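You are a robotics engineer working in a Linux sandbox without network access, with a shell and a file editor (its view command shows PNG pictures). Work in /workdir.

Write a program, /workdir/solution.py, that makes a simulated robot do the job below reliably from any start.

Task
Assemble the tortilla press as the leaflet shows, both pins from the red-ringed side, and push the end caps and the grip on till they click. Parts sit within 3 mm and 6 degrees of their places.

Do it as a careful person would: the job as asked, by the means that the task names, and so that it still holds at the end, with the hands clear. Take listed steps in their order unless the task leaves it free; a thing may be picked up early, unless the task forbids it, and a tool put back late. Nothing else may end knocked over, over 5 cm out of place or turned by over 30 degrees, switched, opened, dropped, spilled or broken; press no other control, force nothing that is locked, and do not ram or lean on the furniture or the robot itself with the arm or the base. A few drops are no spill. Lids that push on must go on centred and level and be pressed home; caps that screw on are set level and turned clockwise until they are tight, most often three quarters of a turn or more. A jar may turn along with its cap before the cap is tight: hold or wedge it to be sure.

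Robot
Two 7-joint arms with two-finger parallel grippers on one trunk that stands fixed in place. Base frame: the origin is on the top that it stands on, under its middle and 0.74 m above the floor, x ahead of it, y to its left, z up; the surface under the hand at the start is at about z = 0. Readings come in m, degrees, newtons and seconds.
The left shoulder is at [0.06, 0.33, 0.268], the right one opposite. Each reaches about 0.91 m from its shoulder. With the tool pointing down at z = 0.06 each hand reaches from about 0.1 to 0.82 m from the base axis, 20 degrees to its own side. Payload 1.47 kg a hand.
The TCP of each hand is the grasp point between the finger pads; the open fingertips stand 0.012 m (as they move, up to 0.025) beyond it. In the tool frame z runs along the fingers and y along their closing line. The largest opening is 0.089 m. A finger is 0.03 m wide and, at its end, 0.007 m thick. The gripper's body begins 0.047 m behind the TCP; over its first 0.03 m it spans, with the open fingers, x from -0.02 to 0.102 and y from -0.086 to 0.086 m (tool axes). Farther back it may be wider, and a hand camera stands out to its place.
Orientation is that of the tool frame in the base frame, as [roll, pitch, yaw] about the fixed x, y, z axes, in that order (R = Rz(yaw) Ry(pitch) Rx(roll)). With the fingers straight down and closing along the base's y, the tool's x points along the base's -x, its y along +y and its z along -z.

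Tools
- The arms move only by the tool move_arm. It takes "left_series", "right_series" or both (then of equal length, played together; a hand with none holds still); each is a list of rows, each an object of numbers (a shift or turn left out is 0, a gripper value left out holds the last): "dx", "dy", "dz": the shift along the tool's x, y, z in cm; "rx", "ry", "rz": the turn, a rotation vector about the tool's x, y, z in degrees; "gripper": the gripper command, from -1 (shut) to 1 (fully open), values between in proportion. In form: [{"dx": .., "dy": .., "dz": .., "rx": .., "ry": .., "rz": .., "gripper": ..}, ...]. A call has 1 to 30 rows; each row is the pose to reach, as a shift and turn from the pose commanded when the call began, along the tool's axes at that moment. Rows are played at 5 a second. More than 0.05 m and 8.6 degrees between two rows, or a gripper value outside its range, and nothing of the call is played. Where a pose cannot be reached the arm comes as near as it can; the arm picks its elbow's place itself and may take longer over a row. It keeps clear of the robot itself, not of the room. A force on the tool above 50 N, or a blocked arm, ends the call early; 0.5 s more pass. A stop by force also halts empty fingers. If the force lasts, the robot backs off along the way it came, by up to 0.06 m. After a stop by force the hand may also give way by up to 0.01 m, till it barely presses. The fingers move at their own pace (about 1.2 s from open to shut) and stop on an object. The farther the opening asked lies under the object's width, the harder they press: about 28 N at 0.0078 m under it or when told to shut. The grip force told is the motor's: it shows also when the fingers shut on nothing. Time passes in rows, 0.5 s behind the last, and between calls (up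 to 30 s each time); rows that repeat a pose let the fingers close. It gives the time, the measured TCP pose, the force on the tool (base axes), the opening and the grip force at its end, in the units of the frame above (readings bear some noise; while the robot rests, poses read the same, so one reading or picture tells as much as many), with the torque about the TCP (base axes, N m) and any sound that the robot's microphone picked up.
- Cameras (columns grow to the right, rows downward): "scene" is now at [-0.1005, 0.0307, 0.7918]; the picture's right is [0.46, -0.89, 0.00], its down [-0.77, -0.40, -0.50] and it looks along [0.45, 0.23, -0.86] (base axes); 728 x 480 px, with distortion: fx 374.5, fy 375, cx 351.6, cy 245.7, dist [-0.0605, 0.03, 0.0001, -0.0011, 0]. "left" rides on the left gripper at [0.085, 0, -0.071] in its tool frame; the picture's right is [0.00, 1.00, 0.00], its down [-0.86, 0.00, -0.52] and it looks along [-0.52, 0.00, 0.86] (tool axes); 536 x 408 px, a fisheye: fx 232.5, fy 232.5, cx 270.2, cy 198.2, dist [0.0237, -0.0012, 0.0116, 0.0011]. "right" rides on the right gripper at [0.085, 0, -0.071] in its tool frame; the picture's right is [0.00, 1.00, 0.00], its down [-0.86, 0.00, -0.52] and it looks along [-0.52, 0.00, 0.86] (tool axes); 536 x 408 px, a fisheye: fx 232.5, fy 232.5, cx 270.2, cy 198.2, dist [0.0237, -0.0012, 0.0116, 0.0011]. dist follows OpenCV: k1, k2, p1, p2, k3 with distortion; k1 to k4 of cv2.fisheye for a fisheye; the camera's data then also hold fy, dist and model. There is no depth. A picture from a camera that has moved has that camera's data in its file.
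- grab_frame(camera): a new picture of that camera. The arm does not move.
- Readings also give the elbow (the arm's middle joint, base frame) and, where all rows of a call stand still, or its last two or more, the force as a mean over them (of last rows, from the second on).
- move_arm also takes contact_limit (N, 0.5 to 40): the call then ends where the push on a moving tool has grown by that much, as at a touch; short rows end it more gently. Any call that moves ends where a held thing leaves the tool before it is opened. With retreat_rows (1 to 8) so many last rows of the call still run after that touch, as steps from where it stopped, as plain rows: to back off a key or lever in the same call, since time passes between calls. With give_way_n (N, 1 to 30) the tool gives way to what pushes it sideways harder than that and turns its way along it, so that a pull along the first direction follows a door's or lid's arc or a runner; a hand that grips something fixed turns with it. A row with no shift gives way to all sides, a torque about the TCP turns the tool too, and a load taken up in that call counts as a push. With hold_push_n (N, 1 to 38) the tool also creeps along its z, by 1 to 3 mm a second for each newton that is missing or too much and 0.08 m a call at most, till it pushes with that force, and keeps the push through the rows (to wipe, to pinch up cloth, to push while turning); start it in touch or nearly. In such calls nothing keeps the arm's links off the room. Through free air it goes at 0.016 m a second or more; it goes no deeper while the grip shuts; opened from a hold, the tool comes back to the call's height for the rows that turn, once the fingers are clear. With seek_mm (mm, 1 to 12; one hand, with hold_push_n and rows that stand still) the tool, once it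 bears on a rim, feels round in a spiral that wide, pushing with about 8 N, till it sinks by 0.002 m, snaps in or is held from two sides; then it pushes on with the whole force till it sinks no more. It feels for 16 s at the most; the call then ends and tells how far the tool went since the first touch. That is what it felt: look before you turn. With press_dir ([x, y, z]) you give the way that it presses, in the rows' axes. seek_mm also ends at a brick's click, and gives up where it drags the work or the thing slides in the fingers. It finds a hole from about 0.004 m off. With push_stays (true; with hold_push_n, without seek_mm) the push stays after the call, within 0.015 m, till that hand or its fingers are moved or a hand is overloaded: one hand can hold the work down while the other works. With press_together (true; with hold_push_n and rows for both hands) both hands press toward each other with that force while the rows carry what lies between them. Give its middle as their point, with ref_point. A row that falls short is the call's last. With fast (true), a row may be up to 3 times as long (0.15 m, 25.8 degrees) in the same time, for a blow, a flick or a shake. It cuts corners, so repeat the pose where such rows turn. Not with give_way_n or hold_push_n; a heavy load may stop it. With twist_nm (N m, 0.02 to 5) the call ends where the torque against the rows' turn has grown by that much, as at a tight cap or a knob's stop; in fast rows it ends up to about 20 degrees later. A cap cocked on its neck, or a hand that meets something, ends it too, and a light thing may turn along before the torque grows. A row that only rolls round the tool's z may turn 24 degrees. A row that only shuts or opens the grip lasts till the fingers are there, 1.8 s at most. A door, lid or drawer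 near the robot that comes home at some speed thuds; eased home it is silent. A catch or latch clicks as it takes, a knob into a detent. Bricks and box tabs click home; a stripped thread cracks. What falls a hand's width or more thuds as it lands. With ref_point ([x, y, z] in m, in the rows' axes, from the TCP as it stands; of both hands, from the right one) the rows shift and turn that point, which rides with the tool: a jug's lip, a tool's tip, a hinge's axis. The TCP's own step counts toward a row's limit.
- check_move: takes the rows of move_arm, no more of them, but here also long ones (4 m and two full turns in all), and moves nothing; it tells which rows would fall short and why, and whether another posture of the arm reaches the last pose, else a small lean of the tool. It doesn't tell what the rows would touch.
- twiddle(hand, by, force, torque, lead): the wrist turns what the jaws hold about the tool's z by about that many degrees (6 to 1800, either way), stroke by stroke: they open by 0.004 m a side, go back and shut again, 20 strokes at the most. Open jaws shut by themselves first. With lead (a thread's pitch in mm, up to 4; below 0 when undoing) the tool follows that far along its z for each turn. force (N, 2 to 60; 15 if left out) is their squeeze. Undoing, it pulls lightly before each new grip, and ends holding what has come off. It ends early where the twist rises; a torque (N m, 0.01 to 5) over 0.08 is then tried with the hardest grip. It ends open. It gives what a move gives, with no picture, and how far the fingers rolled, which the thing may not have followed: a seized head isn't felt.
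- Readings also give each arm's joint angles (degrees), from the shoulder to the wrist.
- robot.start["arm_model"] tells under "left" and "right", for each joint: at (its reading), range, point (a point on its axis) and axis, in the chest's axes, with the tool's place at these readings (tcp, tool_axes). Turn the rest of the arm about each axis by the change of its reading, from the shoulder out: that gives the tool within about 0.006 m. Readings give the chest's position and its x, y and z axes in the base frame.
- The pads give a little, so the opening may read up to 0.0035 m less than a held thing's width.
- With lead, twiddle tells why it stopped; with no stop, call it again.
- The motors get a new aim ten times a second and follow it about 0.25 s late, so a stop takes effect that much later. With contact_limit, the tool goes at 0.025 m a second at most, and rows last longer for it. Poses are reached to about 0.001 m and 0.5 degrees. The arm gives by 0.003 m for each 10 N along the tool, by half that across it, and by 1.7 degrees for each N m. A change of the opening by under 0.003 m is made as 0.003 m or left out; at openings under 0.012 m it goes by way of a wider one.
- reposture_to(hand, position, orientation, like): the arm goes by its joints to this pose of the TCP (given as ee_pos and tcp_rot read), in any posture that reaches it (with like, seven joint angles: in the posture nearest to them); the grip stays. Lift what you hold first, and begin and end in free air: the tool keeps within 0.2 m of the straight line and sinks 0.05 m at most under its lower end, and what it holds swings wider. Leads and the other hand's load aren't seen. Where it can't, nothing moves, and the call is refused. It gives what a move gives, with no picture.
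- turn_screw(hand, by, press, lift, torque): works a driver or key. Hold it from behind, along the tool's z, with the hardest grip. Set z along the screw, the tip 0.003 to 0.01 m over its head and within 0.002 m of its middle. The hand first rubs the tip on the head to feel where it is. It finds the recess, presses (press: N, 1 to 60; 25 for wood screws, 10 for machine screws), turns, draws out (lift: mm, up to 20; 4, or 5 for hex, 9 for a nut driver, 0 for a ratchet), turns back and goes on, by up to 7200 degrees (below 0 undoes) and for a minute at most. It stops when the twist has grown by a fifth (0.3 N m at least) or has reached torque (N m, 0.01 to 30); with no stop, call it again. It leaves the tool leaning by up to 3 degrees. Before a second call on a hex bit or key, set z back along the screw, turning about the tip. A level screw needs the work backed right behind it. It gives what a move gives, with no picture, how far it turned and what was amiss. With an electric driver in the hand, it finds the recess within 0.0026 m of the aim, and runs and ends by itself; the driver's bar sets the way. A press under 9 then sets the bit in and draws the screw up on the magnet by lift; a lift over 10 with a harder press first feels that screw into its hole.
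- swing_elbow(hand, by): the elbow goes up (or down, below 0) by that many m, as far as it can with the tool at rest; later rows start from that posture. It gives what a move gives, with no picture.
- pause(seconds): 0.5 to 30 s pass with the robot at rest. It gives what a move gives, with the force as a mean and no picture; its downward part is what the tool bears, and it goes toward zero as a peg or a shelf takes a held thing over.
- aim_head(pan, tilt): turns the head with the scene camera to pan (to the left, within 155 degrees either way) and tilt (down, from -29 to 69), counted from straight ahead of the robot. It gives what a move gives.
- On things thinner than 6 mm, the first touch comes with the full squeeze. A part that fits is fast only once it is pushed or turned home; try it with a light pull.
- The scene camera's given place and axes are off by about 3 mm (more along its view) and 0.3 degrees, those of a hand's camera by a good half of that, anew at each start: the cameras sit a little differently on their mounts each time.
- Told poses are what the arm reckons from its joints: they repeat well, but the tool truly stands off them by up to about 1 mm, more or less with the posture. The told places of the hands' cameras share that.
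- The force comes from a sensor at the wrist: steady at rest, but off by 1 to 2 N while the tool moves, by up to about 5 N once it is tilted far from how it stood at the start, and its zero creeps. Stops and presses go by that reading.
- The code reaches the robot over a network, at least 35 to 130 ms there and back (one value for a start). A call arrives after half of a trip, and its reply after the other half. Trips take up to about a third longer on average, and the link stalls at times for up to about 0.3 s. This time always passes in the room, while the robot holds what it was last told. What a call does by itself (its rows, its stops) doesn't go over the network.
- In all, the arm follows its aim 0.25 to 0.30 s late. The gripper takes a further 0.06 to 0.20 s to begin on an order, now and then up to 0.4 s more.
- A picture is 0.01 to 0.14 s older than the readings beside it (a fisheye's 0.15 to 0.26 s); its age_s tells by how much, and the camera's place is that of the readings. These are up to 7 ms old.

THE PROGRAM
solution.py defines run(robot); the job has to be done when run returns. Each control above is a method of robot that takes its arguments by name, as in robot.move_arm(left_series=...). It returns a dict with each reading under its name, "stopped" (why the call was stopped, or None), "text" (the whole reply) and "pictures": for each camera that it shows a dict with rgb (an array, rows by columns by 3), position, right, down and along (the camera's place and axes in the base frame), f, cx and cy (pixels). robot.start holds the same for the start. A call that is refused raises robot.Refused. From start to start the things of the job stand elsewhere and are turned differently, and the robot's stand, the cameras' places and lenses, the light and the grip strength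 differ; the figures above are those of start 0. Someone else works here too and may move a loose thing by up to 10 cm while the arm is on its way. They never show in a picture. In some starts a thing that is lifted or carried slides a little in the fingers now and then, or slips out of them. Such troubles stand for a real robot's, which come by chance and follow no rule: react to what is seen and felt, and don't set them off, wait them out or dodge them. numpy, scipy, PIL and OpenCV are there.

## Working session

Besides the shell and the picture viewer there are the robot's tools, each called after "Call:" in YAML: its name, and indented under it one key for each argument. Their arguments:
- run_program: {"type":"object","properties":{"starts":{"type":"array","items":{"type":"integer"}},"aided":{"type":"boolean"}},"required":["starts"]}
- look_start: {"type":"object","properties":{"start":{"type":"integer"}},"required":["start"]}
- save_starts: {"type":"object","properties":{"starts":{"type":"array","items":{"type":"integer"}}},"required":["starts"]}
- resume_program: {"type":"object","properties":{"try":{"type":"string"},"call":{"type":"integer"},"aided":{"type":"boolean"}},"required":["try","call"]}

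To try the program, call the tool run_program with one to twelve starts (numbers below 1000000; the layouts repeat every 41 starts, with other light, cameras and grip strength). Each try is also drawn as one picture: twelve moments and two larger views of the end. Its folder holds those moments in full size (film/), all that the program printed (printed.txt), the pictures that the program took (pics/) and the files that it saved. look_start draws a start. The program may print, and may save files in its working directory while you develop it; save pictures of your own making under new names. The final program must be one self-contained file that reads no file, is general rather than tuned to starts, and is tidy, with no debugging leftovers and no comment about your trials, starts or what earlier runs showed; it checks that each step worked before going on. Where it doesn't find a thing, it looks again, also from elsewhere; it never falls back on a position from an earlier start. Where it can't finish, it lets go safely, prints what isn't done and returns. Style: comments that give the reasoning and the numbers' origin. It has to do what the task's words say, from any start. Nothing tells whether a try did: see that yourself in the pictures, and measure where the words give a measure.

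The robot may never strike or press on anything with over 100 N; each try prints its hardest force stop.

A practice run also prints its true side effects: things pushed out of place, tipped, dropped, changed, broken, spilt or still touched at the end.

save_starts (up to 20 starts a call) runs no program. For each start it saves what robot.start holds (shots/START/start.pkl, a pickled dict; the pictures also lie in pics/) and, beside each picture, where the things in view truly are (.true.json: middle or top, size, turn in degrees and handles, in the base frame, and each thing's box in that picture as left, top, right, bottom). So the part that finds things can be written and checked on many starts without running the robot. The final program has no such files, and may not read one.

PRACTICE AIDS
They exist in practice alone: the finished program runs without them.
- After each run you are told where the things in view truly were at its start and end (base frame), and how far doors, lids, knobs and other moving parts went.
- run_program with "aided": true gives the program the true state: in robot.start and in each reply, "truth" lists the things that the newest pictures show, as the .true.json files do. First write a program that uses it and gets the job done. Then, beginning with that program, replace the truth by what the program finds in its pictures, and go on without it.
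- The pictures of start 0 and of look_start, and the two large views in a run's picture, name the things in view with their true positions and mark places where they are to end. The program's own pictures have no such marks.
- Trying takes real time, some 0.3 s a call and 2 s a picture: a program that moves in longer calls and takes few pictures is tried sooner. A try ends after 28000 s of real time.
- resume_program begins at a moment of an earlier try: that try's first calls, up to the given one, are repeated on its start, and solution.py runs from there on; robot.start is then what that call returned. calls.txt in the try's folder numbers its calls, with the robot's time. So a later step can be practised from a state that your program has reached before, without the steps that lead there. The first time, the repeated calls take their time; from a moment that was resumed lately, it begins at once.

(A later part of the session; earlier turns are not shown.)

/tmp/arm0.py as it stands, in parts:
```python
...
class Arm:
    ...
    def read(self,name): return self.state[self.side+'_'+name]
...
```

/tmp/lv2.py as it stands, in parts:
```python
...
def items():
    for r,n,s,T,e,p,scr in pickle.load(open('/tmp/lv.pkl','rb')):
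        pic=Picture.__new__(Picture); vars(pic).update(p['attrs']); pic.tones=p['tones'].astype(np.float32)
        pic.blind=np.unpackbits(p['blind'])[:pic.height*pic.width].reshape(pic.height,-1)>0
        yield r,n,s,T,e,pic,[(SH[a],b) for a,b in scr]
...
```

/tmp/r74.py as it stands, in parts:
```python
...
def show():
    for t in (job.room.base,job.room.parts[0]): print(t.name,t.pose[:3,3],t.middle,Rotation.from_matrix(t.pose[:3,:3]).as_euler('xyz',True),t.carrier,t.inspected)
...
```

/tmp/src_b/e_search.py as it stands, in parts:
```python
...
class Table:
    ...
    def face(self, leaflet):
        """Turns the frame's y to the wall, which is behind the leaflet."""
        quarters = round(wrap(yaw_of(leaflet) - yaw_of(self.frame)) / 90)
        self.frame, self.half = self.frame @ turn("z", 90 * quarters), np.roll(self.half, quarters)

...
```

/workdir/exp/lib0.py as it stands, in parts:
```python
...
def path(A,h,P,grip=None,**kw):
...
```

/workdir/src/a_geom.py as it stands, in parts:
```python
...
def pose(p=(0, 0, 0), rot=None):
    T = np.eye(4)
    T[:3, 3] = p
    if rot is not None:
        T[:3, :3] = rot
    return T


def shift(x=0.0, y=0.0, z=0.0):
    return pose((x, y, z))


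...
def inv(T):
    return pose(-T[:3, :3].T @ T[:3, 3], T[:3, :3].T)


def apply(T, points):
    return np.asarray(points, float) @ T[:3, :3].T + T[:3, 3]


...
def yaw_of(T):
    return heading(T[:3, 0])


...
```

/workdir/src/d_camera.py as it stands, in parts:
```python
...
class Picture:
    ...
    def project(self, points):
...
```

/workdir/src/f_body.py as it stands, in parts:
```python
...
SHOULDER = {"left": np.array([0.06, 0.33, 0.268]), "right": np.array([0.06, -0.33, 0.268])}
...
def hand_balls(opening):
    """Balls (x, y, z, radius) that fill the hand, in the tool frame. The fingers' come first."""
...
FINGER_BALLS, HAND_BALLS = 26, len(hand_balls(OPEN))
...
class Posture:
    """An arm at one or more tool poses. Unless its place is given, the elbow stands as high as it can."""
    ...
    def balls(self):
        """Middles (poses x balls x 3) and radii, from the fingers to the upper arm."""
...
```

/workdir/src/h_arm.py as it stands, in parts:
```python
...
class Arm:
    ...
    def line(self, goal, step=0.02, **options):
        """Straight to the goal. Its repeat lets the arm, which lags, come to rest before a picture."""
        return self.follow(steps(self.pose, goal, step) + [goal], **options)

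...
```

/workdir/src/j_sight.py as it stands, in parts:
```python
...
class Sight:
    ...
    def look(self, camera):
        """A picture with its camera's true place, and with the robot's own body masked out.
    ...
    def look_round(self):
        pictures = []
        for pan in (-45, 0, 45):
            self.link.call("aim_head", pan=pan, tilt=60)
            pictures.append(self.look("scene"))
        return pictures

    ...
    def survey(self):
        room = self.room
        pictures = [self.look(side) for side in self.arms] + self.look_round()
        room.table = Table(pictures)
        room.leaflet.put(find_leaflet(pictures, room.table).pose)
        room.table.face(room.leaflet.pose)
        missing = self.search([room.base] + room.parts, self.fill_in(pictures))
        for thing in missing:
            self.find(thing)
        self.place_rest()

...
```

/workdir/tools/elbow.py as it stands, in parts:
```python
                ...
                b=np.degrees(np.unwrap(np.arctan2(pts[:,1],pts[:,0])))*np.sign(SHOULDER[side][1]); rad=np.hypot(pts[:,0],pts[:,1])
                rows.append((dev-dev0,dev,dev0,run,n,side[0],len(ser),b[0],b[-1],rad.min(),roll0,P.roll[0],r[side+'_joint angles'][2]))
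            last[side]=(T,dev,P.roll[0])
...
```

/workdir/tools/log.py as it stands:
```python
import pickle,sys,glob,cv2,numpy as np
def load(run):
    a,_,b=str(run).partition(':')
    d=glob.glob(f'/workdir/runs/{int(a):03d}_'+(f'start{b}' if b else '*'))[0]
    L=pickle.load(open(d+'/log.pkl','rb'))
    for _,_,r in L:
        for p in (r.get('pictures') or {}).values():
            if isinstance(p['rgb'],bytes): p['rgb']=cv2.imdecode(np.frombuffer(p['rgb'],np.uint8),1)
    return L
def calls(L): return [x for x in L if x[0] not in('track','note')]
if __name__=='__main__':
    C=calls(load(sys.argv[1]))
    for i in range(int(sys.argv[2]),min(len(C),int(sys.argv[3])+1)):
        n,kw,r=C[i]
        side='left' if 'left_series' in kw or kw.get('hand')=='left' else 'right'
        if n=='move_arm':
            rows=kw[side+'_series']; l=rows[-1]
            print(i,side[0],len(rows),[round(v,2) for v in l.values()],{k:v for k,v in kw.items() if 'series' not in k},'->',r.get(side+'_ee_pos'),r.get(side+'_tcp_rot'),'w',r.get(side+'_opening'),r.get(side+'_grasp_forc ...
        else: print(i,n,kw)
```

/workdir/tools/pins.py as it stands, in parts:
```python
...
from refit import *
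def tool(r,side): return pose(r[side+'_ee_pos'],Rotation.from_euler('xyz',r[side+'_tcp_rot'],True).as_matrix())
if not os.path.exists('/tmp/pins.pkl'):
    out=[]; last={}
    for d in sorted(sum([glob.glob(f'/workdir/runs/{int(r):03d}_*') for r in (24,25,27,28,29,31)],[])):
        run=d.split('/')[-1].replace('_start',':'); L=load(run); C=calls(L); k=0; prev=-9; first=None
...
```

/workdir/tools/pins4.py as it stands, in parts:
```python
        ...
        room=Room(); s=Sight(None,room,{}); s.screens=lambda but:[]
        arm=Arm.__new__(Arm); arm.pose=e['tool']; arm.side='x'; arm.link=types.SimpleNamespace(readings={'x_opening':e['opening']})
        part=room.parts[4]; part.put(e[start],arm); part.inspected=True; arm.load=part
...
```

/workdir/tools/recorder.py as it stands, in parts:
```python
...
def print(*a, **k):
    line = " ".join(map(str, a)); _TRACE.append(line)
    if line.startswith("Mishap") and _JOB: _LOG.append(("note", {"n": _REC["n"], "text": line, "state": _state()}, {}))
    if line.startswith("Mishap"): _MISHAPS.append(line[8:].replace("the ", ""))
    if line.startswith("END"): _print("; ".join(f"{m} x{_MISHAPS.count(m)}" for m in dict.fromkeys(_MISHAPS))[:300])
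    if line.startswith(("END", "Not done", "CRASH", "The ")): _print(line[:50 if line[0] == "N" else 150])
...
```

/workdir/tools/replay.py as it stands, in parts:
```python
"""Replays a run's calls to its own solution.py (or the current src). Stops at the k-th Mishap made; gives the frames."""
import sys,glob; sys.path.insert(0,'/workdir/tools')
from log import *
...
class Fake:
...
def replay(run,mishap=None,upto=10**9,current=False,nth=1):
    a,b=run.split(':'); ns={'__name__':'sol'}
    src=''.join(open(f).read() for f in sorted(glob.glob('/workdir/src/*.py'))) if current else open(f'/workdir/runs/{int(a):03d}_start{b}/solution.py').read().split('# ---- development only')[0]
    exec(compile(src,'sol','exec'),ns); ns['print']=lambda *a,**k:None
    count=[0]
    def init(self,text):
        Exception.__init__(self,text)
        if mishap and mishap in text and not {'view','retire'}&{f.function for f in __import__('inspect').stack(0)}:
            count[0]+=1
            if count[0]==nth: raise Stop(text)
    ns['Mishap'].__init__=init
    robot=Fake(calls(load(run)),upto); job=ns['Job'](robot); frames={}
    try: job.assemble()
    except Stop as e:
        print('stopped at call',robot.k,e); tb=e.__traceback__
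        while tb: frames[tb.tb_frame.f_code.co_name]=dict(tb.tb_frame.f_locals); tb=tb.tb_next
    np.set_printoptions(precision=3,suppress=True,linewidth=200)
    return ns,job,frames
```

View /workdir/runs/032_start103/pics/008_scene.png

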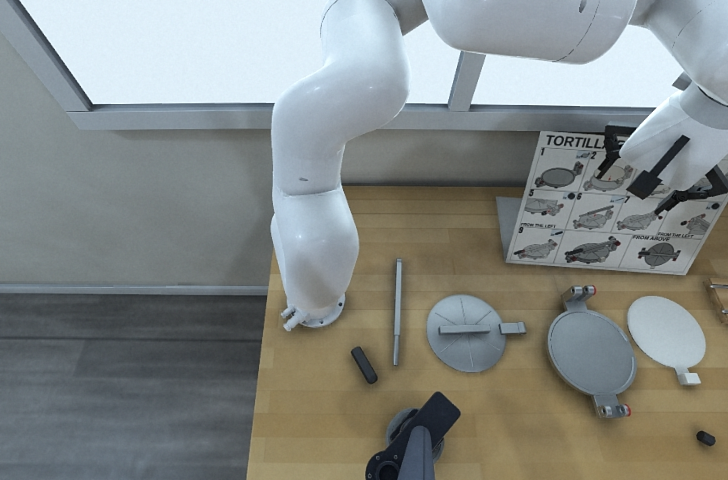

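```bash
cd /workdir; export OMP_NUM_THREADS=1 OPENBLAS_NUM_THREADS=1; cat > tools/wall.py <<'E'
"""Wall gaps of the real and the planned arm at the end of each move."""
import sys,glob,pickle,os; sys.path.insert(0,'/workdir/tools')
from replay import *
rows=[]
cache=pickle.load(open('/tmp/walls.pkl','rb')) if os.path.exists('/tmp/walls.pkl') else {}
for d in sorted(sum([glob.glob(f'/workdir/runs/{int(r):03d}_*') for r in sys.argv[1:]],[])):
    run=d.split('/')[-1].replace('_start',':'); C=calls(load(run))
    if run not in cache:
        ns={'__name__':'sol'}; exec(compile(''.join(open(f).read() for f in sorted(glob.glob('/workdir/src/*.py'))),'sol','exec'),ns)
        job=ns['Job'](Fake(C,9)); s=job.sight
        pics=[s.look(side) for side in s.arms]+s.look_round(); t=ns['Table'](pics); L=ns['find_leaflet'](pics,t).pose; t.face(L)
        cache[run]=(t.frame,t.half,L); pickle.dump(cache,open('/tmp/walls.pkl','wb'))
    if 'Posture' not in globals():
        ns={'__name__':'sol'}; exec(compile(''.join(open(f).read() for f in sorted(glob.glob('/workdir/src/*.py'))),'sol','exec'),ns)
        globals().update({k:v for k,v in ns.items() if not k.startswith('__')})
    F,half,L=cache[run]; wall=lambda p: half[1]-apply(inv(F),p)[...,1]
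    out=[]
    for n,(name,kw,r) in enumerate(C):
        for side in SHOULDER:
            if side+'_ee_pos' not in r or not (n==0 or side+'_series' in kw or kw.get('hand')==side): continue
            T=pose(r[side+'_ee_pos'],Rotation.from_euler('xyz',r[side+'_tcp_rot'],True).as_matrix())
            g=[]
            for e in (r[side+'_elbow'],None):
                m,ra=Posture(side,T,r[side+'_opening'],e).balls(); g.append(wall(m[0])-ra)
            out.append((g[0][:HAND_BALLS].min(),g[0][HAND_BALLS:].min(),g[0][HAND_BALLS+5],g[1][HAND_BALLS+5],abs(r[side+'_joint angles'][2]),n))
    o=np.array(out); k=o[:,2].argmin()
    print(run,'yaw %4.0f shoulder %.2f leaflet %.3f | hand %.3f #%d arm %.3f #%d elbow %.3f (nat %.3f j3 %.0f) nat-min %.3f | j3>60: %d >100: %d max %.0f'%(yaw_of(F),min(wall(s) for s in SHOULDER.values()),wall(L[:3,3]),o[:,0].min(),o[o[:,0].argmin(),5],o[:,1].min(),o[o[:,1].argmin(),5],o[k,2],o[k,3],o[k,4],o[:,3].min(),(o[:,4]>60).sum(),(o[:,4]>100).sum(),o[:,4].max()),
      'LEANT' if any('leant' in (c[2].get('text') or '') for c in C) else '')
E
python3 tools/wall.py 28 29 31 32; grep -l "unwind" runs/0{28,29,30,31,32}_*/trace.txt | wc -l
```

```text
3Traceback (most recent call last):
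  File "/workdir/tools/wall.py", line 16, in <module>
    F,half,L=cache[run]; wall=lambda p: half[1]-apply(inv(F),p)[...,1]
             ~~~~~^^^^^
KeyError: <function run at 0x7f4cef9d9d00>
```

```bash
cd /workdir; python3 -c "
from PIL import Image
ims=[Image.open(f'runs/032_start103/pics/{n}.png') for n in ('001_left','021_left','002_right')]
W=Image.new('RGB',(536*3,408))
for k,i in enumerate(ims): W.paste(i,(536*k,0))
W.save('/tmp/show.png')"
```

```text
(no output)
```

View /tmp/show.png

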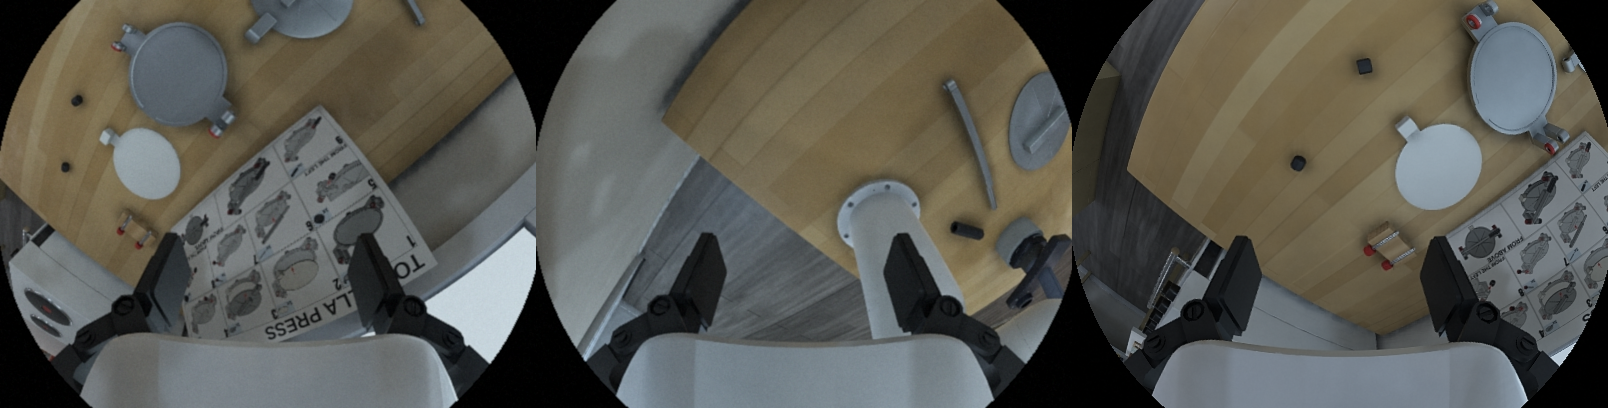

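```bash
cd /workdir; export OMP_NUM_THREADS=1 OPENBLAS_NUM_THREADS=1; sed -i "s/globals().update({k:v for k,v in ns.items() if not k.startswith('__')})/globals().update({k:v for k,v in ns.items() if not k.startswith('__') and k not in ('run','print')})/" tools/wall.py; python3 tools/wall.py 28 29 31 32
```

```text
028:64 yaw  -90 shoulder 0.64 leaflet 0.148 | hand 0.115 #269 arm 0.181 #209 elbow 0.360 (nat 0.380 j3 12) nat-min 0.380 | j3>60: 0 >100: 0 max 57 
028:65 yaw  -90 shoulder 0.63 leaflet 0.111 | hand 0.127 #245 arm 0.194 #245 elbow 0.331 (nat 0.402 j3 40) nat-min 0.401 | j3>60: 0 >100: 0 max 52 
028:68 yaw -135 shoulder 0.32 leaflet 0.161 | hand 0.022 #22 arm 0.120 #241 elbow 0.197 (nat 0.224 j3 20) nat-min 0.217 | j3>60: 0 >100: 0 max 55 
028:71 yaw  -45 shoulder 0.27 leaflet 0.165 | hand 0.018 #84 arm 0.070 #84 elbow 0.088 (nat 0.093 j3 1) nat-min 0.093 | j3>60: 1 >100: 0 max 64 
028:74 yaw  -90 shoulder 0.64 leaflet 0.129 | hand 0.046 #126 arm 0.148 #131 elbow 0.372 (nat 0.395 j3 21) nat-min 0.395 | j3>60: 0 >100: 0 max 50 
028:75 yaw  -90 shoulder 0.73 leaflet 0.119 | hand 0.081 #18 arm 0.148 #18 elbow 0.446 (nat 0.433 j3 22) nat-min 0.433 | j3>60: 0 >100: 0 max 56 
028:76 yaw  -90 shoulder 0.73 leaflet 0.113 | hand 0.121 #17 arm 0.212 #11 elbow 0.464 (nat 0.450 j3 18) nat-min 0.450 | j3>60: 0 >100: 0 max 52 
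028:77 yaw  -90 shoulder 0.74 leaflet 0.151 | hand 0.167 #74 arm 0.239 #262 elbow 0.418 (nat 0.461 j3 26) nat-min 0.461 | j3>60: 12 >100: 0 max 78 
028:78 yaw  -90 shoulder 0.73 leaflet 0.127 | hand 0.089 #16 arm 0.181 #16 elbow 0.429 (nat 0.505 j3 43) nat-min 0.487 | j3>60: 2 >100: 0 max 62 
028:79 yaw  -90 shoulder 0.63 leaflet 0.113 | hand 0.084 #11 arm 0.160 #11 elbow 0.391 (nat 0.522 j3 79) nat-min 0.381 | j3>60: 5 >100: 0 max 79 
028:80 yaw  -90 shoulder 0.64 leaflet 0.117 | hand 0.138 #300 arm 0.202 #300 elbow 0.345 (nat 0.409 j3 41) nat-min 0.409 | j3>60: 10 >100: 3 max 110 
028:81 yaw  -90 shoulder 0.74 leaflet 0.113 | hand 0.105 #75 arm 0.205 #75 elbow 0.451 (nat 0.496 j3 31) nat-min 0.471 | j3>60: 5 >100: 2 max 105 
029:64 yaw  -90 shoulder 0.64 leaflet 0.148 | hand 0.063 #72 arm 0.123 #72 elbow 0.352 (nat 0.380 j3 17) nat-min 0.374 | j3>60: 0 >100: 0 max 48 
029:74 yaw  -90 shoulder 0.64 leaflet 0.129 | hand 0.151 #234 arm 0.219 #234 elbow 0.373 (nat 0.421 j3 30) nat-min 0.408 | j3>60: 0 >100: 0 max 50 
029:79 yaw  -90 shoulder 0.63 leaflet 0.113 | hand 0.083 #11 arm 0.160 #11 elbow 0.381 (nat 0.385 j3 3) nat-min 0.381 | j3>60: 13 >100: 6 max 142 
029:80 yaw  -90 shoulder 0.64 leaflet 0.117 | hand 0.136 #294 arm 0.218 #294 elbow 0.368 (nat 0.441 j3 34) nat-min 0.424 | j3>60: 5 >100: 0 max 77 
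029:82 yaw  -90 shoulder 0.73 leaflet 0.152 | hand 0.079 #74 arm 0.140 #74 elbow 0.396 (nat 0.445 j3 36) nat-min 0.415 | j3>60: 3 >100: 0 max 70 
029:83 yaw  -45 shoulder 0.32 leaflet 0.130 | hand 0.026 #89 arm 0.082 #24 elbow 0.143 (nat 0.106 j3 13) nat-min 0.104 | j3>60: 1 >100: 0 max 62 
029:84 yaw  -90 shoulder 0.73 leaflet 0.132 | hand 0.146 #130 arm 0.263 #132 elbow 0.442 (nat 0.522 j3 43) nat-min 0.487 | j3>60: 1 >100: 0 max 62 
029:85 yaw  -90 shoulder 0.63 leaflet 0.130 | hand 0.081 #18 arm 0.173 #11 elbow 0.356 (nat 0.441 j3 39) nat-min 0.385 | j3>60: 6 >100: 2 max 102 
029:86 yaw  -90 shoulder 0.63 leaflet 0.140 | hand 0.169 #67 arm 0.227 #0 elbow 0.366 (nat 0.429 j3 33) nat-min 0.418 | j3>60: 1 >100: 0 max 65 
029:87 yaw  -90 shoulder 0.73 leaflet 0.156 | hand 0.141 #16 arm 0.229 #11 elbow 0.423 (nat 0.460 j3 25) nat-min 0.460 | j3>60: 0 >100: 0 max 52 
029:88 yaw  -90 shoulder 0.63 leaflet 0.143 | hand 0.105 #75 arm 0.195 #75 elbow 0.363 (nat 0.410 j3 26) nat-min 0.410 | j3>60: 9 >100: 0 max 81 
029:89 yaw  -90 shoulder 0.63 leaflet 0.112 | hand 0.111 #244 arm 0.214 #207 elbow 0.375 (nat 0.406 j3 17) nat-min 0.406 | j3>60: 2 >100: 0 max 69 
031:100 yaw  -90 shoulder 0.63 leaflet 0.112 | hand 0.103 #79 arm 0.165 #79 elbow 0.360 (nat 0.409 j3 25) nat-min 0.403 | j3>60: 5 >100: 4 max 123 
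031:101 yaw  -90 shoulder 0.63 leaflet 0.121 | hand 0.086 #70 arm 0.150 #70 elbow 0.322 (nat 0.386 j3 41) nat-min 0.386 | j3>60: 0 >100: 0 max 59 
031:90 yaw  -90 shoulder 0.74 leaflet 0.131 | hand 0.154 #206 arm 0.220 #206 elbow 0.448 (nat 0.483 j3 23) nat-min 0.483 | j3>60: 1 >100: 0 max 62 
031:91 yaw  -90 shoulder 0.63 leaflet 0.145 | hand 0.122 #14 arm 0.192 #14 elbow 0.353 (nat 0.402 j3 34) nat-min 0.392 | j3>60: 0 >100: 0 max 51 
031:92 yaw  -90 shoulder 0.63 leaflet 0.117 | hand 0.079 #11 arm 0.150 #74 elbow 0.344 (nat 0.383 j3 22) nat-min 0.376 | j3>60: 0 >100: 0 max 56 
031:93 yaw  -90 shoulder 0.63 leaflet 0.140 | hand 0.111 #68 arm 0.175 #68 elbow 0.355 (nat 0.410 j3 31) nat-min 0.410 | j3>60: 4 >100: 0 max 64 
031:94 yaw  -90 shoulder 0.69 leaflet 0.181 | hand 0.155 #15 arm 0.232 #15 elbow 0.394 (nat 0.464 j3 37) nat-min 0.449 | j3>60: 4 >100: 0 max 67 
031:95 yaw  -90 shoulder 0.63 leaflet 0.141 | hand 0.107 #199 arm 0.207 #75 elbow 0.410 (nat 0.413 j3 2) nat-min 0.413 | j3>60: 0 >100: 0 max 47 
031:96 yaw  -90 shoulder 0.73 leaflet 0.156 | hand 0.109 #90 arm 0.208 #90 elbow 0.419 (nat 0.459 j3 28) nat-min 0.459 | j3>60: 0 >100: 0 max 60 
031:97 yaw  -90 shoulder 0.74 leaflet 0.139 | hand 0.175 #155 arm 0.246 #155 elbow 0.452 (nat 0.475 j3 23) nat-min 0.475 | j3>60: 0 >100: 0 max 54 
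031:98 yaw  -90 shoulder 0.74 leaflet 0.137 | hand 0.044 #23 arm 0.144 #23 elbow 0.458 (nat 0.450 j3 20) nat-min 0.450 | j3>60: 11 >100: 6 max 128 
031:99 yaw  -45 shoulder 0.31 leaflet 0.139 | hand 0.011 #256 arm 0.064 #13 elbow 0.153 (nat 0.259 j3 54) nat-min 0.206 | j3>60: 12 >100: 4 max 110 
032:102 yaw  -90 shoulder 0.58 leaflet 0.151 | hand 0.024 #283 arm 0.147 #283 elbow 0.312 (nat 0.386 j3 35) nat-min 0.379 | j3>60: 0 >100: 0 max 57 
032:103 yaw  -45 shoulder 0.32 leaflet 0.147 | hand 0.017 #43 arm 0.002 #62 elbow 0.002 (nat 0.092 j3 162) nat-min 0.092 | j3>60: 11 >100: 7 max 171 LEANT
032:104 yaw  -90 shoulder 0.74 leaflet 0.117 | hand 0.087 #19 arm 0.152 #19 elbow 0.433 (nat 0.468 j3 25) nat-min 0.432 | j3>60: 1 >100: 0 max 60 
032:105 yaw  -90 shoulder 0.64 leaflet 0.152 | hand 0.062 #73 arm 0.123 #73 elbow 0.346 (nat 0.379 j3 20) nat-min 0.373 | j3>60: 0 >100: 0 max 58 
032:106 yaw  -90 shoulder 0.64 leaflet 0.117 | hand 0.135 #240 arm 0.202 #240 elbow 0.321 (nat 0.409 j3 48) nat-min 0.408 | j3>60: 1 >100: 0 max 62 
032:107 yaw  -45 shoulder 0.32 leaflet 0.119 | hand 0.006 #177 arm 0.061 #14 elbow 0.160 (nat 0.242 j3 40) nat-min 0.217 | j3>60: 1 >100: 0 max 64 
032:108 yaw  -90 shoulder 0.63 leaflet 0.119 | hand 0.098 #11 arm 0.175 #11 elbow 0.334 (nat 0.409 j3 42) nat-min 0.391 | j3>60: 3 >100: 0 max 70 
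032:109 yaw -135 shoulder 0.32 leaflet 0.161 | hand 0.018 #22 arm 0.126 #239 elbow 0.192 (nat 0.224 j3 23) nat-min 0.218 | j3>60: 2 >100: 0 max 64 
032:110 yaw  -45 shoulder 0.32 leaflet 0.152 | hand 0.022 #162 arm 0.083 #21 elbow 0.097 (nat 0.100 j3 2) nat-min 0.100 | j3>60: 0 >100: 0 max 58 
032:111 yaw  -90 shoulder 0.73 leaflet 0.124 | hand 0.130 #166 arm 0.207 #166 elbow 0.444 (nat 0.450 j3 7) nat-min 0.450 | j3>60: 2 >100: 0 max 75 
032:112 yaw  -45 shoulder 0.26 leaflet 0.158 | hand 0.012 #85 arm 0.072 #85 elbow 0.157 (nat 0.113 j3 13) nat-min 0.113 | j3>60: 1 >100: 0 max 64 
032:113 yaw  -90 shoulder 0.73 leaflet 0.139 | hand 0.197 #58 arm 0.263 #165 elbow 0.457 (nat 0.478 j3 17) nat-min 0.478 | j3>60: 0 >100: 0 max 58 
```

```bash
cd /workdir; export OMP_NUM_THREADS=1 OPENBLAS_NUM_THREADS=1; sed -n 1,70p src/d_camera.py; cat tools/log.py | head -30; cat tools/show.py
```

```text
# ----------------------------------------------------------------------------
# Pictures, and fitting a shape's edges to them
# ----------------------------------------------------------------------------

class Picture:
    def __init__(self, data, frame=None):
        self.rgb = np.ascontiguousarray(data["rgb"])
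        self.height, self.width = self.rgb.shape[:2]
        self.fisheye = data["model"] == "fisheye"
        self.focal = np.array([data["f"], data["fy"]], float)
        self.centre = np.array([data["cx"], data["cy"]], float)
        self.dist = np.array(data["dist"], float)
        axes = Rotation.from_matrix(np.array([data[k] for k in ("right", "down", "along")], float).T).as_matrix()
        self.frame = pose(data["position"], axes) if frame is None else frame
        self.blind = np.zeros((self.height, self.width), bool)
        # Brightness and two colour differences. The latter count double: grey metal and
        # wood are often equally bright, and shadows have no colour edge.
        mix = np.array([[0.33, 0.34, 0.33], [1.0, 0.0, -1.0], [0.6, -1.2, 0.6]], np.float32)
        self.tones = cv2.GaussianBlur(self.rgb.astype(np.float32) @ mix.T, (0, 0), 0.6)
        if self.fisheye:
            rows, columns = np.ogrid[:self.height, :self.width]
            self.blind |= np.hypot(columns - self.centre[0], rows - self.centre[1]) > 260

    def colours(self):
        """Per pixel, from 0 to 1: not wood, red, black. The wood itself serves as the white card:
        its yellowness lies about 0.5 above that of all the parts, whatever the light."""
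        r, g, b = cv2.split(cv2.GaussianBlur(self.rgb.astype(np.float32), (0, 0), 0.7) + 4)
        yellow, red, light = np.log((r + g) / (2 * b)), np.log(r / g), (r + g + b) / 3
        wood = (yellow > 0.36) & (red < 0.5) & (light > 35) & ~self.blind
        if not wood.any():
            wood = ~self.blind
        red = np.clip((red - np.median(red[wood]) - 0.2) / 0.3, 0, 1)
        grey = np.clip((np.median(yellow[wood]) - 0.15 - yellow) / 0.2, 0, 1)
        dark = np.clip((0.62 - light / np.median(light[wood])) / 0.2, 0, 1)
        return cv2.merge([np.maximum(grey, red), red, dark * np.minimum(2 * grey, 1) * (1 - red)])

    def outline(self, points):
        """The outline (pixels) of the convex body that the points span. The lens bends its straight edges."""
        points = apply(inv(self.frame), points)
        front, back = points[points[:, 2] > MM][:, None], points[points[:, 2] <= MM]
        if not len(front):
            return None
        cuts = front + (back - front) * (front[..., 2:] - MM) / (front[..., 2:] - back[:, 2:])
        points = np.vstack([front[:, 0], cuts.reshape(-1, 3)])
        hull = cv2.convexHull((points[:, :2] / points[:, 2:]).astype(np.float32), returnPoints=False)
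        corners = unit(points[hull.ravel()])
        rays = np.linspace(corners, np.roll(corners, -1, 0), 12, axis=1).reshape(-1, 3)
        return np.round(self.project(apply(self.frame, rays))).astype(np.int32)

    def covered(self, bodies, margin=2):
        """The blind pixels, and those that convex bodies (each given by points) cover."""
        mask = np.zeros((self.height, self.width), np.uint8)
        for outline in map(self.outline, bodies):
            if outline is not None:
                cv2.fillPoly(mask, [outline], 1)
        return self.blind | (cv2.dilate(mask, np.ones((2 * margin + 1,) * 2, np.uint8)) > 0)

    def cover(self, bodies):
        self.blind = self.covered(bodies)

    def cover_balls(self, middles, radii):
        eye, rims = self.frame[:3, 3], []
        angles = np.linspace(0, 2 * np.pi, 16, endpoint=False)[:, None]
        for middle, radius in zip(middles, radii):
            ray = unit(middle - eye)
            spread = np.arcsin(min(radius / np.linalg.norm(middle - eye), 0.8))
            if np.arccos(ray @ self.frame[:3, 2]) - spread < 1.15:
import pickle,sys,glob,cv2,numpy as np
def load(run):
    a,_,b=str(run).partition(':')
    d=glob.glob(f'/workdir/runs/{int(a):03d}_'+(f'start{b}' if b else '*'))[0]
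    L=pickle.load(open(d+'/log.pkl','rb'))
    for _,_,r in L:
        for p in (r.get('pictures') or {}).values():
            if isinstance(p['rgb'],bytes): p['rgb']=cv2.imdecode(np.frombuffer(p['rgb'],np.uint8),1)
    return L
def calls(L): return [x for x in L if x[0] not in('track','note')]
if __name__=='__main__':
    C=calls(load(sys.argv[1]))
    for i in range(int(sys.argv[2]),min(len(C),int(sys.argv[3])+1)):
        n,kw,r=C[i]
        side='left' if 'left_series' in kw or kw.get('hand')=='left' else 'right'
        if n=='move_arm':
            rows=kw[side+'_series']; l=rows[-1]
            print(i,side[0],len(rows),[round(v,2) for v in l.values()],{k:v for k,v in kw.items() if 'series' not in k},'->',r.get(side+'_ee_pos'),r.get(side+'_tcp_rot'),'w',r.get(side+'_opening'),r.get(side+'_grasp_force'),'F',r.get(side+'_wrist_force'),r.get('time_s'),(r.get('stopped') or '')[:60],r.get('heard') or '', r.get(side+'_joint angles') if len(sys.argv)>4 else '')
        else: print(i,n,kw)
"""show.py RUN[:start] focusname zoom n n ... : overlay of the tracked things at these calls"""
import sys,glob; sys.path.insert(0,'/workdir/tools')
from log import *
for f in sorted(glob.glob('/workdir/src/*.py')): exec(open(f).read())
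SH={k.name:k.shape for k in (BASES,LINERS,PLATES,LEVERS,PINS,CAPS,GRIPS)}
def panel(L,n,focus,half,size=420,draw=True,at=None):
    C=calls(L); data=list(C[n][2]['pictures'].values())[-1]
    tr=[x[1] for x in L if x[0]=='track' and x[1]['n']==n]
    pic=Picture(data,tr[0]['frame'] if tr else None)
    f=[t for t in tr if t['name']==focus]
    c=pic.project(apply(f[-1]['after'],at if at is not None else (SH[focus].low+SH[focus].high)/2)) if f else np.array([pic.width/2,pic.height/2])
    if not f: half=max(half,204)
    z=size/(2*half); M=np.array([[z,0,-z*(c[0]-half)],[0,z,-z*(c[1]-half)]])
    im=cv2.warpAffine(pic.rgb,M,(size,size),flags=cv2.INTER_CUBIC)
    for t in tr if draw else []:
        e=Edges(pic,SH[t['name']],t['after'],2)
        for u in e.pixels@M[:,:2].T+M[:,2]: cv2.circle(im,(int(round(u[0])),int(round(u[1]))),1,(0,255,0) if t['name']==focus else (0,160,255),-1)
    cv2.putText(im,str(n),(5,18),0,0.6,(255,255,0),2)
    return im
if __name__=='__main__':
    L=load(sys.argv[1]); ims=[panel(L,int(n.strip('r')),sys.argv[2],float(sys.argv[3]),draw='r' not in n) for n in sys.argv[4:]]
    while len(ims)%3 and len(ims)>3: ims.append(0*ims[0])
    cv2.imwrite('/tmp/show.png',np.vstack([np.hstack(ims[i:i+3]) for i in range(0,len(ims),3)])[...,::-1])
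```

```bash
cd /workdir; export OMP_NUM_THREADS=1 OPENBLAS_NUM_THREADS=1; cat > /tmp/sill.py <<'E'
import sys,glob,pickle; sys.path.insert(0,'/workdir/tools')
from log import *
RUN=sys.argv[1]; C=calls(load(RUN))
for f in sorted(glob.glob('/workdir/src/*.py')): exec(open(f).read())
F,half,L=pickle.load(open('/tmp/walls.pkl','rb'))[('%03d:%s'%(int(RUN.split(':')[0]),RUN.split(':')[1]))]
W=F@shift(0,half[1],0)
tiles=[]
for n in map(int,sys.argv[2:]):
    d=list(C[n][2]['pictures'].values())[-1]; p=Picture(d); e=apply(inv(W),p.frame[:3,3])
    # rectify on the plane of the table's back edge
    x,z=np.meshgrid(np.arange(-0.75,0.45,0.002),np.arange(0.45,-0.05,-0.002))
    P=apply(W,np.stack([x,0*x,z],-1)); px=p.project(P).astype(np.float32)
    im=cv2.remap(p.rgb,px[...,0],px[...,1],cv2.INTER_LINEAR)
    for zz in np.arange(0,0.45,0.05):
        r=int(round((0.45-zz)/0.002)); cv2.line(im,(0,r),(12,r),(255,0,0),1); cv2.putText(im,'%d'%round(zz*1000),(14,r+4),0,0.35,(255,0,0),1)
    cv2.putText(im,'%d eye %s'%(n,np.round(e,3)),(200,245),0,0.45,(255,255,0),1)
    print(n,e); tiles.append(im)
while len(tiles)%2: tiles.append(0*tiles[0])
cv2.imwrite('/tmp/show.png',np.vstack([np.hstack(tiles[i:i+2]) for i in range(0,len(tiles),2)])[...,::-1])
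E
python3 - <<'E'
import sys; sys.path.insert(0,'/workdir/tools')
from log import *
C=calls(load('32:103'))
print([(n,c[1]['camera']) for n,c in enumerate(C) if c[0]=='grab_frame'][:30])
E
python3 /tmp/sill.py 32:103 1 2 6 8 18 58
```

```text
[(1, 'left'), (2, 'right'), (4, 'scene'), (6, 'scene'), (8, 'scene'), (12, 'right'), (18, 'left'), (22, 'right'), (26, 'right'), (30, 'right'), (34, 'right'), (42, 'right'), (47, 'left'), (49, 'scene'), (51, 'scene'), (53, 'scene'), (58, 'left'), (68, 'left'), (74, 'left'), (79, 'left'), (82, 'left'), (84, 'left'), (88, 'left'), (92, 'right'), (100, 'right'), (102, 'right'), (104, 'right'), (106, 'right'), (108, 'right'), (117, 'right')]
1 [-0.08246197 -0.32252227  0.401     ]
2 [ 0.22555375 -0.61130468  0.3409    ]
6 [-0.4131051 -0.6591051  0.7916   ]
8 [-0.46041054 -0.63951824  0.7916    ]
18 [-0.4780175  -0.10402627  0.2699    ]
58 [ 0.14826698 -0.18795985  0.2712    ]
```

View /tmp/show.png

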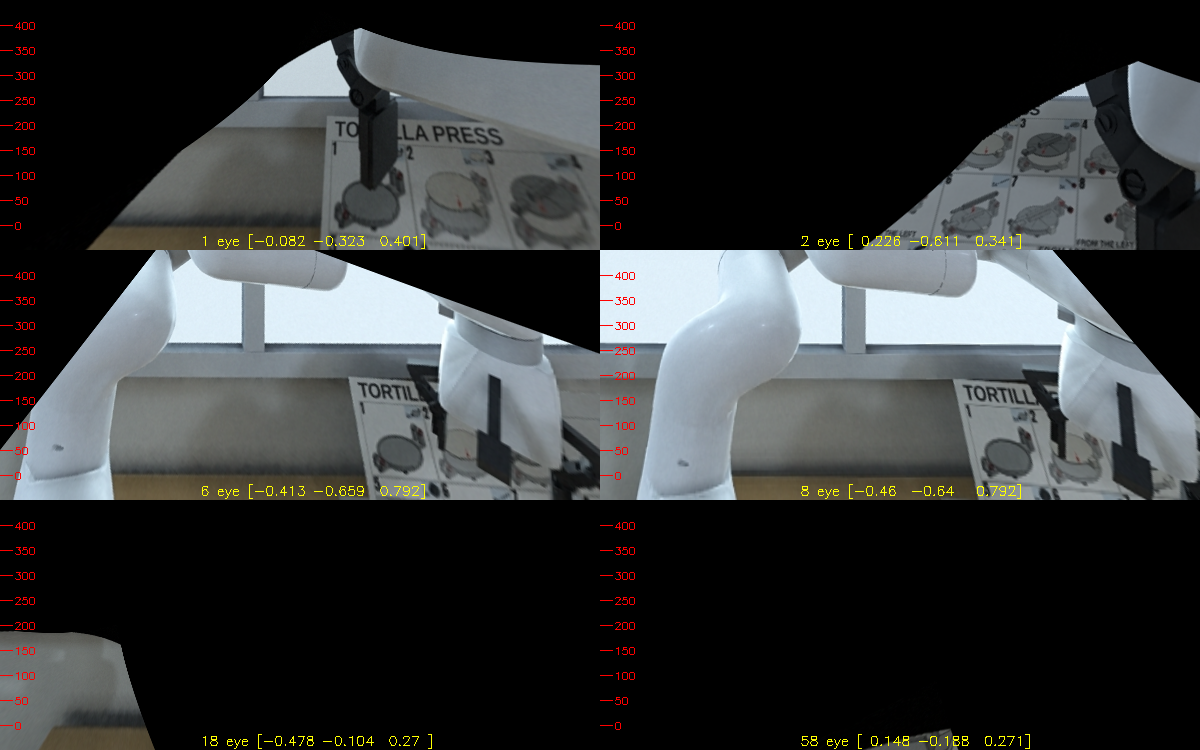

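```bash
cd /workdir; export OMP_NUM_THREADS=1 OPENBLAS_NUM_THREADS=1; cat > /tmp/sill2.py <<'E'
import sys,glob,pickle; sys.path.insert(0,'/workdir/tools')
from log import *
RUN='32:103'; C=calls(load(RUN))
for f in sorted(glob.glob('/workdir/src/*.py')): exec(open(f).read())
walls=pickle.load(open('/tmp/walls.pkl','rb'))
F,half,L=walls['032:103']
W=F@shift(0,half[1],0)
for n,(x0,x1) in ((1,(-0.2,-0.12)),(8,(-0.2,-0.12)),(2,(0.12,0.18)),(8,(0.16,0.2))):
    d=list(C[n][2]['pictures'].values())[-1]; p=Picture(d); e=apply(inv(W),p.frame[:3,3])
    zs=np.arange(-0.03,0.30,0.001); x,z=np.meshgrid(np.arange(x0,x1,0.002),zs)
    P=apply(W,np.stack([x,0*x,z],-1)); px=p.project(P).astype(np.float32)
    im=cv2.remap(p.rgb,px[...,0],px[...,1],cv2.INTER_CUBIC).astype(float).mean(1)
    g=np.linalg.norm(np.gradient(ndimage.gaussian_filter1d(im,1,axis=0),axis=0),axis=1)
    pk=[k for k in range(1,len(g)-1) if g[k]>g[k-1] and g[k]>=g[k+1] and g[k]>1.3]
    print(n,e.round(3),[(round(zs[k]*1000),round(g[k],1),'slope %.2f'%((e[2]-zs[k])/-e[1])) for k in pk])
for RUN,n in (('032:107',177),('031:99',256),('032:112',85),('028:71',84),('032:109',22),('028:68',22),('032:110',162),('032:102',283),('029:83',89),('032:103',43)):
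    F,half,L=walls[RUN]; W=F@shift(0,half[1],0); name,kw,r=calls(load(RUN))[n]; side='left' if 'left_series' in kw or kw.get('hand')=='left' else 'right'
    T=pose(r[side+'_ee_pos'],Rotation.from_euler('xyz',r[side+'_tcp_rot'],True).as_matrix())
    m,ra=Posture(side,T,r[side+'_opening']).balls(); q=apply(inv(W),m[0]); g=-q[:,1]-ra; k=g.argmin()
    print(RUN,n,side,k,hand_balls(r[side+'_opening'])[k],q[k].round(3),g[k].round(3))
E
python3 /tmp/sill2.py
```

```text
1 [-0.082 -0.323  0.401] [(-4, np.float64(5.2), 'slope 1.26'), (12, np.float64(1.6), 'slope 1.21'), (22, np.float64(3.1), 'slope 1.18'), (191, np.float64(1.6), 'slope 0.65'), (197, np.float64(13.9), 'slope 0.63'), (246, np.float64(6.7), 'slope 0.48'), (254, np.float64(18.2), 'slope 0.46'), (259, np.float64(59.9), 'slope 0.44')]
8 [-0.46  -0.64   0.792] [(-9, np.float64(3.0), 'slope 1.25'), (-4, np.float64(9.5), 'slope 1.24'), (2, np.float64(1.5), 'slope 1.23'), (5, np.float64(1.5), 'slope 1.23'), (22, np.float64(3.7), 'slope 1.20'), (31, np.float64(2.6), 'slope 1.19'), (179, np.float64(1.7), 'slope 0.96'), (187, np.float64(3.3), 'slope 0.95'), (193, np.float64(17.6), 'slope 0.94'), (240, np.float64(4.9), 'slope 0.86'), (244, np.float64(8.0), 'slope 0.86'), (251, np.float64(12.1), 'slope 0.85'), (258, np.float64(8.6), 'slope 0.83'), (262, np.float64(70.5), 'slope 0.83'), (267, np.float64(3.8), 'slope 0.82')]
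2 [ 0.226 -0.611  0.341] [(-20, np.float64(5.7), 'slope 0.59'), (-14, np.float64(2.7), 'slope 0.58'), (-8, np.float64(4.6), 'slope 0.57'), (-1, np.float64(2.6), 'slope 0.56'), (20, np.float64(2.8), 'slope 0.52'), (36, np.float64(1.7), 'slope 0.50'), (41, np.float64(6.4), 'slope 0.49'), (48, np.float64(4.6), 'slope 0.48'), (57, np.float64(2.5), 'slope 0.46'), (73, np.float64(5.0), 'slope 0.44'), (81, np.float64(1.5), 'slope 0.43'), (96, np.float64(10.7), 'slope 0.40'), (101, np.float64(8.7), 'slope 0.39'), (111, np.float64(9.5), 'slope 0.38'), (121, np.float64(9.3), 'slope 0.36'), (137, np.float64(14.9), 'slope 0.33'), (156, np.float64(1.9), 'slope 0.30'), (162, np.float64(1.4), 'slope 0.29'), (165, np.float64(2.7), 'slope 0.29'), (184, np.float64(14.3), 'slope 0.26'), (212, np.float64(8.0), 'slope 0.21'), (215, np.float64(9.8), 'slope 0.21'), (221, np.float64(4.9), 'slope 0.20'), (225, np.float64(2.8), 'slope 0.19'), (229, np.float64(2.4), 'slope 0.18'), (233, np.float64(6.7), 'slope 0.18'), (237, np.float64(8.0), 'slope 0.17'), (243, np.float64(5.5), 'slope 0.16'), (249, np.float64(11.6), 'slope 0.15'), (256, np.float64(3.0), 'slope 0.14'), (259, np.float64(2.1), 'slope 0.13'), (262, np.float64(12.6), 'slope 0.13')]
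8 [-0.46  -0.64   0.792] [(-23, np.float64(9.7), 'slope 1.27'), (-15, np.float64(10.2), 'slope 1.26'), (-11, np.float64(9.3), 'slope 1.26'), (0, np.float64(2.5), 'slope 1.24'), (9, np.float64(2.3), 'slope 1.22'), (22, np.float64(4.3), 'slope 1.20'), (28, np.float64(5.1), 'slope 1.19'), (35, np.float64(9.1), 'slope 1.18'), (41, np.float64(3.2), 'slope 1.17'), (64, np.float64(4.6), 'slope 1.14'), (78, np.float64(1.9), 'slope 1.12'), (84, np.float64(3.2), 'slope 1.11'), (110, np.float64(5.9), 'slope 1.07'), (115, np.float64(7.3), 'slope 1.06'), (119, np.float64(5.8), 'slope 1.05'), (133, np.float64(7.8), 'slope 1.03'), (138, np.float64(2.5), 'slope 1.02'), (144, np.float64(2.4), 'slope 1.01'), (156, np.float64(8.8), 'slope 0.99'), (162, np.float64(4.4), 'slope 0.98'), (167, np.float64(6.5), 'slope 0.98'), (178, np.float64(4.9), 'slope 0.96'), (207, np.float64(5.0), 'slope 0.91'), (241, np.float64(4.9), 'slope 0.86'), (245, np.float64(1.4), 'slope 0.85'), (251, np.float64(3.5), 'slope 0.85'), (256, np.float64(2.5), 'slope 0.84'), (261, np.float64(19.4), 'slope 0.83'), (278, np.float64(1.3), 'slope 0.80'), (288, np.float64(2.4), 'slope 0.79')]
032:107 177 left 28 [ 0.          0.0414     -0.05356571  0.027     ] [-0.497 -0.033  0.341] 0.006
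031:99 256 left 29 [ 0.         -0.043725   -0.05382649  0.027     ] [-0.357 -0.038  0.363] 0.011
032:112 85 left 29 [ 0.         -0.0572     -0.05995339  0.027     ] [-0.371 -0.039  0.34 ] 0.012
028:71 84 left 29 [ 0.         -0.0572     -0.05995339  0.027     ] [-0.366 -0.045  0.34 ] 0.018
032:109 22 right 34 [ 0.082  0.    -0.072  0.028] [ 0.42  -0.046  0.342] 0.018
028:68 22 right 34 [ 0.082  0.    -0.072  0.028] [ 0.426 -0.05   0.358] 0.022
032:110 162 left 29 [ 0.         -0.0424     -0.05365334  0.027     ] [-0.414 -0.049  0.334] 0.022
032:102 283 left 34 [ 0.082  0.    -0.072  0.028] [-0.563 -0.052  0.352] 0.024
029:83 89 left 29 [ 0.        -0.042375  -0.0536507  0.027    ] [-0.402 -0.053  0.211] 0.026
032:103 43 left 29 [ 0.         -0.0572     -0.05995339  0.027     ] [-0.432 -0.044  0.26 ] 0.017
```

```bash
cd /workdir; export OMP_NUM_THREADS=1 OPENBLAS_NUM_THREADS=1; cat > /tmp/b.py <<'E'
import sys,glob,pickle,re; sys.path.insert(0,'/workdir/tools')
from log import *
for f in sorted(glob.glob('/workdir/src/*.py')): exec(open(f).read())
walls=pickle.load(open('/tmp/walls.pkl','rb'))
for RUN,(F,half,L) in walls.items():
    wall=lambda p: half[1]-apply(inv(F),p)[...,1]
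    if min(wall(s) for s in SHOULDER.values())>0.5: continue
    a,b=RUN.split(':'); notes=[(int(m.group(1)),m.group(2)) for m in re.finditer(r'^#(\d+) t=\S+ (\w+ \w*)',open(f'/workdir/runs/{a}_start{b}/trace.txt').read(),re.M)]
    out=[]
    for n,(name,kw,r) in enumerate(calls(load(RUN))):
        for side in SHOULDER:
            if side+'_ee_pos' not in r or not (n==0 or side+'_series' in kw or kw.get('hand')==side): continue
            T=pose(r[side+'_ee_pos'],Rotation.from_euler('xyz',r[side+'_tcp_rot'],True).as_matrix())
            P=Posture(side,T,r[side+'_opening']); g=wall(P.elbow[0])-0.09; m,ra=P.balls(); h=(wall(m[0])-ra)[:HAND_BALLS].min()
            step=([t for k,t in notes if k<n] or ['survey'])[-1]
            if g<0.15: out.append(f'#{n} {step} E{g:.2f}/{wall(np.array(r[side+"_elbow"]))-0.09:.2f}')
            if h<0.05: out.append(f'#{n} {step} H{h:.2f}@{T[2,3]:.2f}')
    print(RUN,'; '.join(out))
E
python3 /tmp/b.py; cat tools/t3.py; sed -n 215,373p src/j_sight.py | grep -n "def "
```

```text
028:68 #21 survey H0.04@0.38; #22 survey H0.02@0.28; #74 inspect pin H0.05@0.16; #101 inspect cap H0.05@0.16; #105 pick pin H0.05@0.16; #128 pick cap H0.05@0.16
028:71 #24 survey H0.04@0.20; #53 pick plate H0.03@0.29; #54 pick plate H0.03@0.29; #79 inspect grip E0.12/0.14; #81 inspect grip E0.09/0.09; #84 inspect grip H0.02@0.28; #163 pick lever E0.12/0.25; #164 pick lever E0.12/0.17; #244 lay right H0.03@0.28; #253 pick grip H0.04@0.28; #268 present right H0.05@0.32
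029:83 #24 survey H0.05@0.33; #25 survey H0.03@0.33; #26 survey H0.05@0.20; #89 inspect grip H0.03@0.16; #227 pick grip E0.10/0.19; #228 pick grip E0.11/0.14; #229 pick grip E0.13/0.17; #234 pick grip E0.14/0.17; #235 lay left E0.13/0.17; #244 pick grip H0.04@0.16; #262 present right H0.04@0.38
031:99 #13 survey H0.03@0.32; #14 survey H0.02@0.32; #75 inspect lever H0.04@0.31; #76 inspect lever H0.01@0.31; #77 inspect lever H0.02@0.16; #82 inspect grip H0.02@0.16; #85 inspect grip H0.02@0.16; #157 pick lever H0.02@0.16; #166 present right H0.02@0.16; #224 pick grip H0.02@0.16; #232 lay right H0.02@0.16; #241 pick grip H0.02@0.16; #256 present right H0.01@0.31
032:103 #43 find base H0.02@0.20; #62 find base E0.09/0.00; #63 find base E0.09/0.04; #75 find base H0.04@0.20; #239 present right H0.02@0.28; #301 pick grip E0.13/0.11; #306 pick grip E0.14/0.10
032:107 #13 survey H0.05@0.30; #14 survey H0.01@0.30; #15 survey H0.02@0.20; #70 inspect lever H0.03@0.35; #71 inspect lever H0.03@0.35; #74 inspect lever H0.03@0.28; #79 inspect grip H0.03@0.28; #154 pick lever H0.03@0.28; #173 pick lever H0.03@0.35; #174 pick lever H0.02@0.42; #175 pick lever H0.03@0.38; #176 pick lever H0.03@0.38; #177 pick lever H0.01@0.29; #178 pick lever H0.01@0.29; #226 present right H0.03@0.28; #248 pick grip H0.03@0.28
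032:109 #21 survey H0.04@0.34; #22 survey H0.02@0.27
032:110 #21 survey H0.05@0.31; #22 survey H0.04@0.31; #161 present right H0.02@0.37; #162 present right H0.02@0.28; #222 pick grip E0.11/0.23; #223 pick grip E0.11/0.22; #224 pick grip E0.13/0.14; #225 pick grip E0.13/0.13; #230 pick grip E0.14/0.14; #233 lay left E0.10/0.10
032:112 #84 inspect grip H0.05@0.32; #85 inspect grip H0.01@0.28; #164 pick lever E0.11/0.25; #165 pick lever E0.11/0.16
import sys; sys.path.insert(0,'/workdir/tools')
from offline import *
def lean(G): return int(round(np.degrees(np.arccos(-G[2,2]))))
def do(room,pl,part,seat):
    w=pl.direct(part,seat); h=pl.holds(part); txt=''
    if not w or w[0][0]>2.5:
        r=pl.lay_aside(part,seat,h[:6]) if h else None
        if r and (not w or r[0]+1<w[0][0]):
            txt=f'T{r[1][0]}{lean(r[2])}>'; part.put(r[3]); w=pl.direct(part,seat)
    txt=f'{part.name}:'+txt+(f'{w[0][1][0]}{lean(w[0][2])}({w[0][0]:.1f})' if w else 'FAIL'+('seat' if h else 'pick'))
    part.put(room.base.pose@seat.pose,room.base); return txt
for s in map(int,sys.argv[1:]):
    t=time.time()
    try: room=true_room(s,np.random.default_rng(s))
    except IndexError: print(s,'missing truth'); continue
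    if any(p.offset is None for p in room.parts): print(s,'missing truth'); continue
    pl=Planner(room); li,pa,le,gr,p1,p2,c1,c2=room.parts
    out=[do(room,pl,li,LINER_SEAT),do(room,pl,pa,PLATE_SEAT)]
    B=room.base.pose; way=pl.work_place()
    if way:
        room.base.put(way[2][-1]); out.append(f'TOW{way[0][0]} {np.round((room.base.pose-B)[:2,3]*100)} {wrap(yaw_of(room.base.pose)-yaw_of(B)):.0f}')
    for part,seat in((p1,PIN_SEATS[0]),(c1,CAP_SEATS[0]),(le,LEVER_SEAT),(p2,PIN_SEATS[1]),(c2,CAP_SEATS[1]),(gr,GRIP_SEAT)): out.append(do(room,pl,part,seat))
    out.append('sq %.1f %.1f'%tuple(min(pl.working(side,q,OPEN).min() for side in SHOULDER) for q in SQUEEZES))
    print(s,B[:2,3].round(2),' '.join(out),f'{time.time()-t:.0f}s',flush=True)
7:    def find(self, thing, picture=None):
20:    def track(self, thing, picture, tight, loose, pivot=None, guesses=(), sure=0, doubt=None):
46:    def endwise(self, picture, T, screens):
49:        def evidence(slid):
58:    def track_lying(self, part, picture):
64:    def track_base(self, picture):
68:        def guesses():
83:    def track_load(self, arm, picture):
100:    def hole(self, picture, T):
109:    def roundness(self, picture, T):
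115:    def open_end(self, part, picture):
118:        def refit(T):
131:    def inspect(self, part):
152:    def review(self, spot):
```

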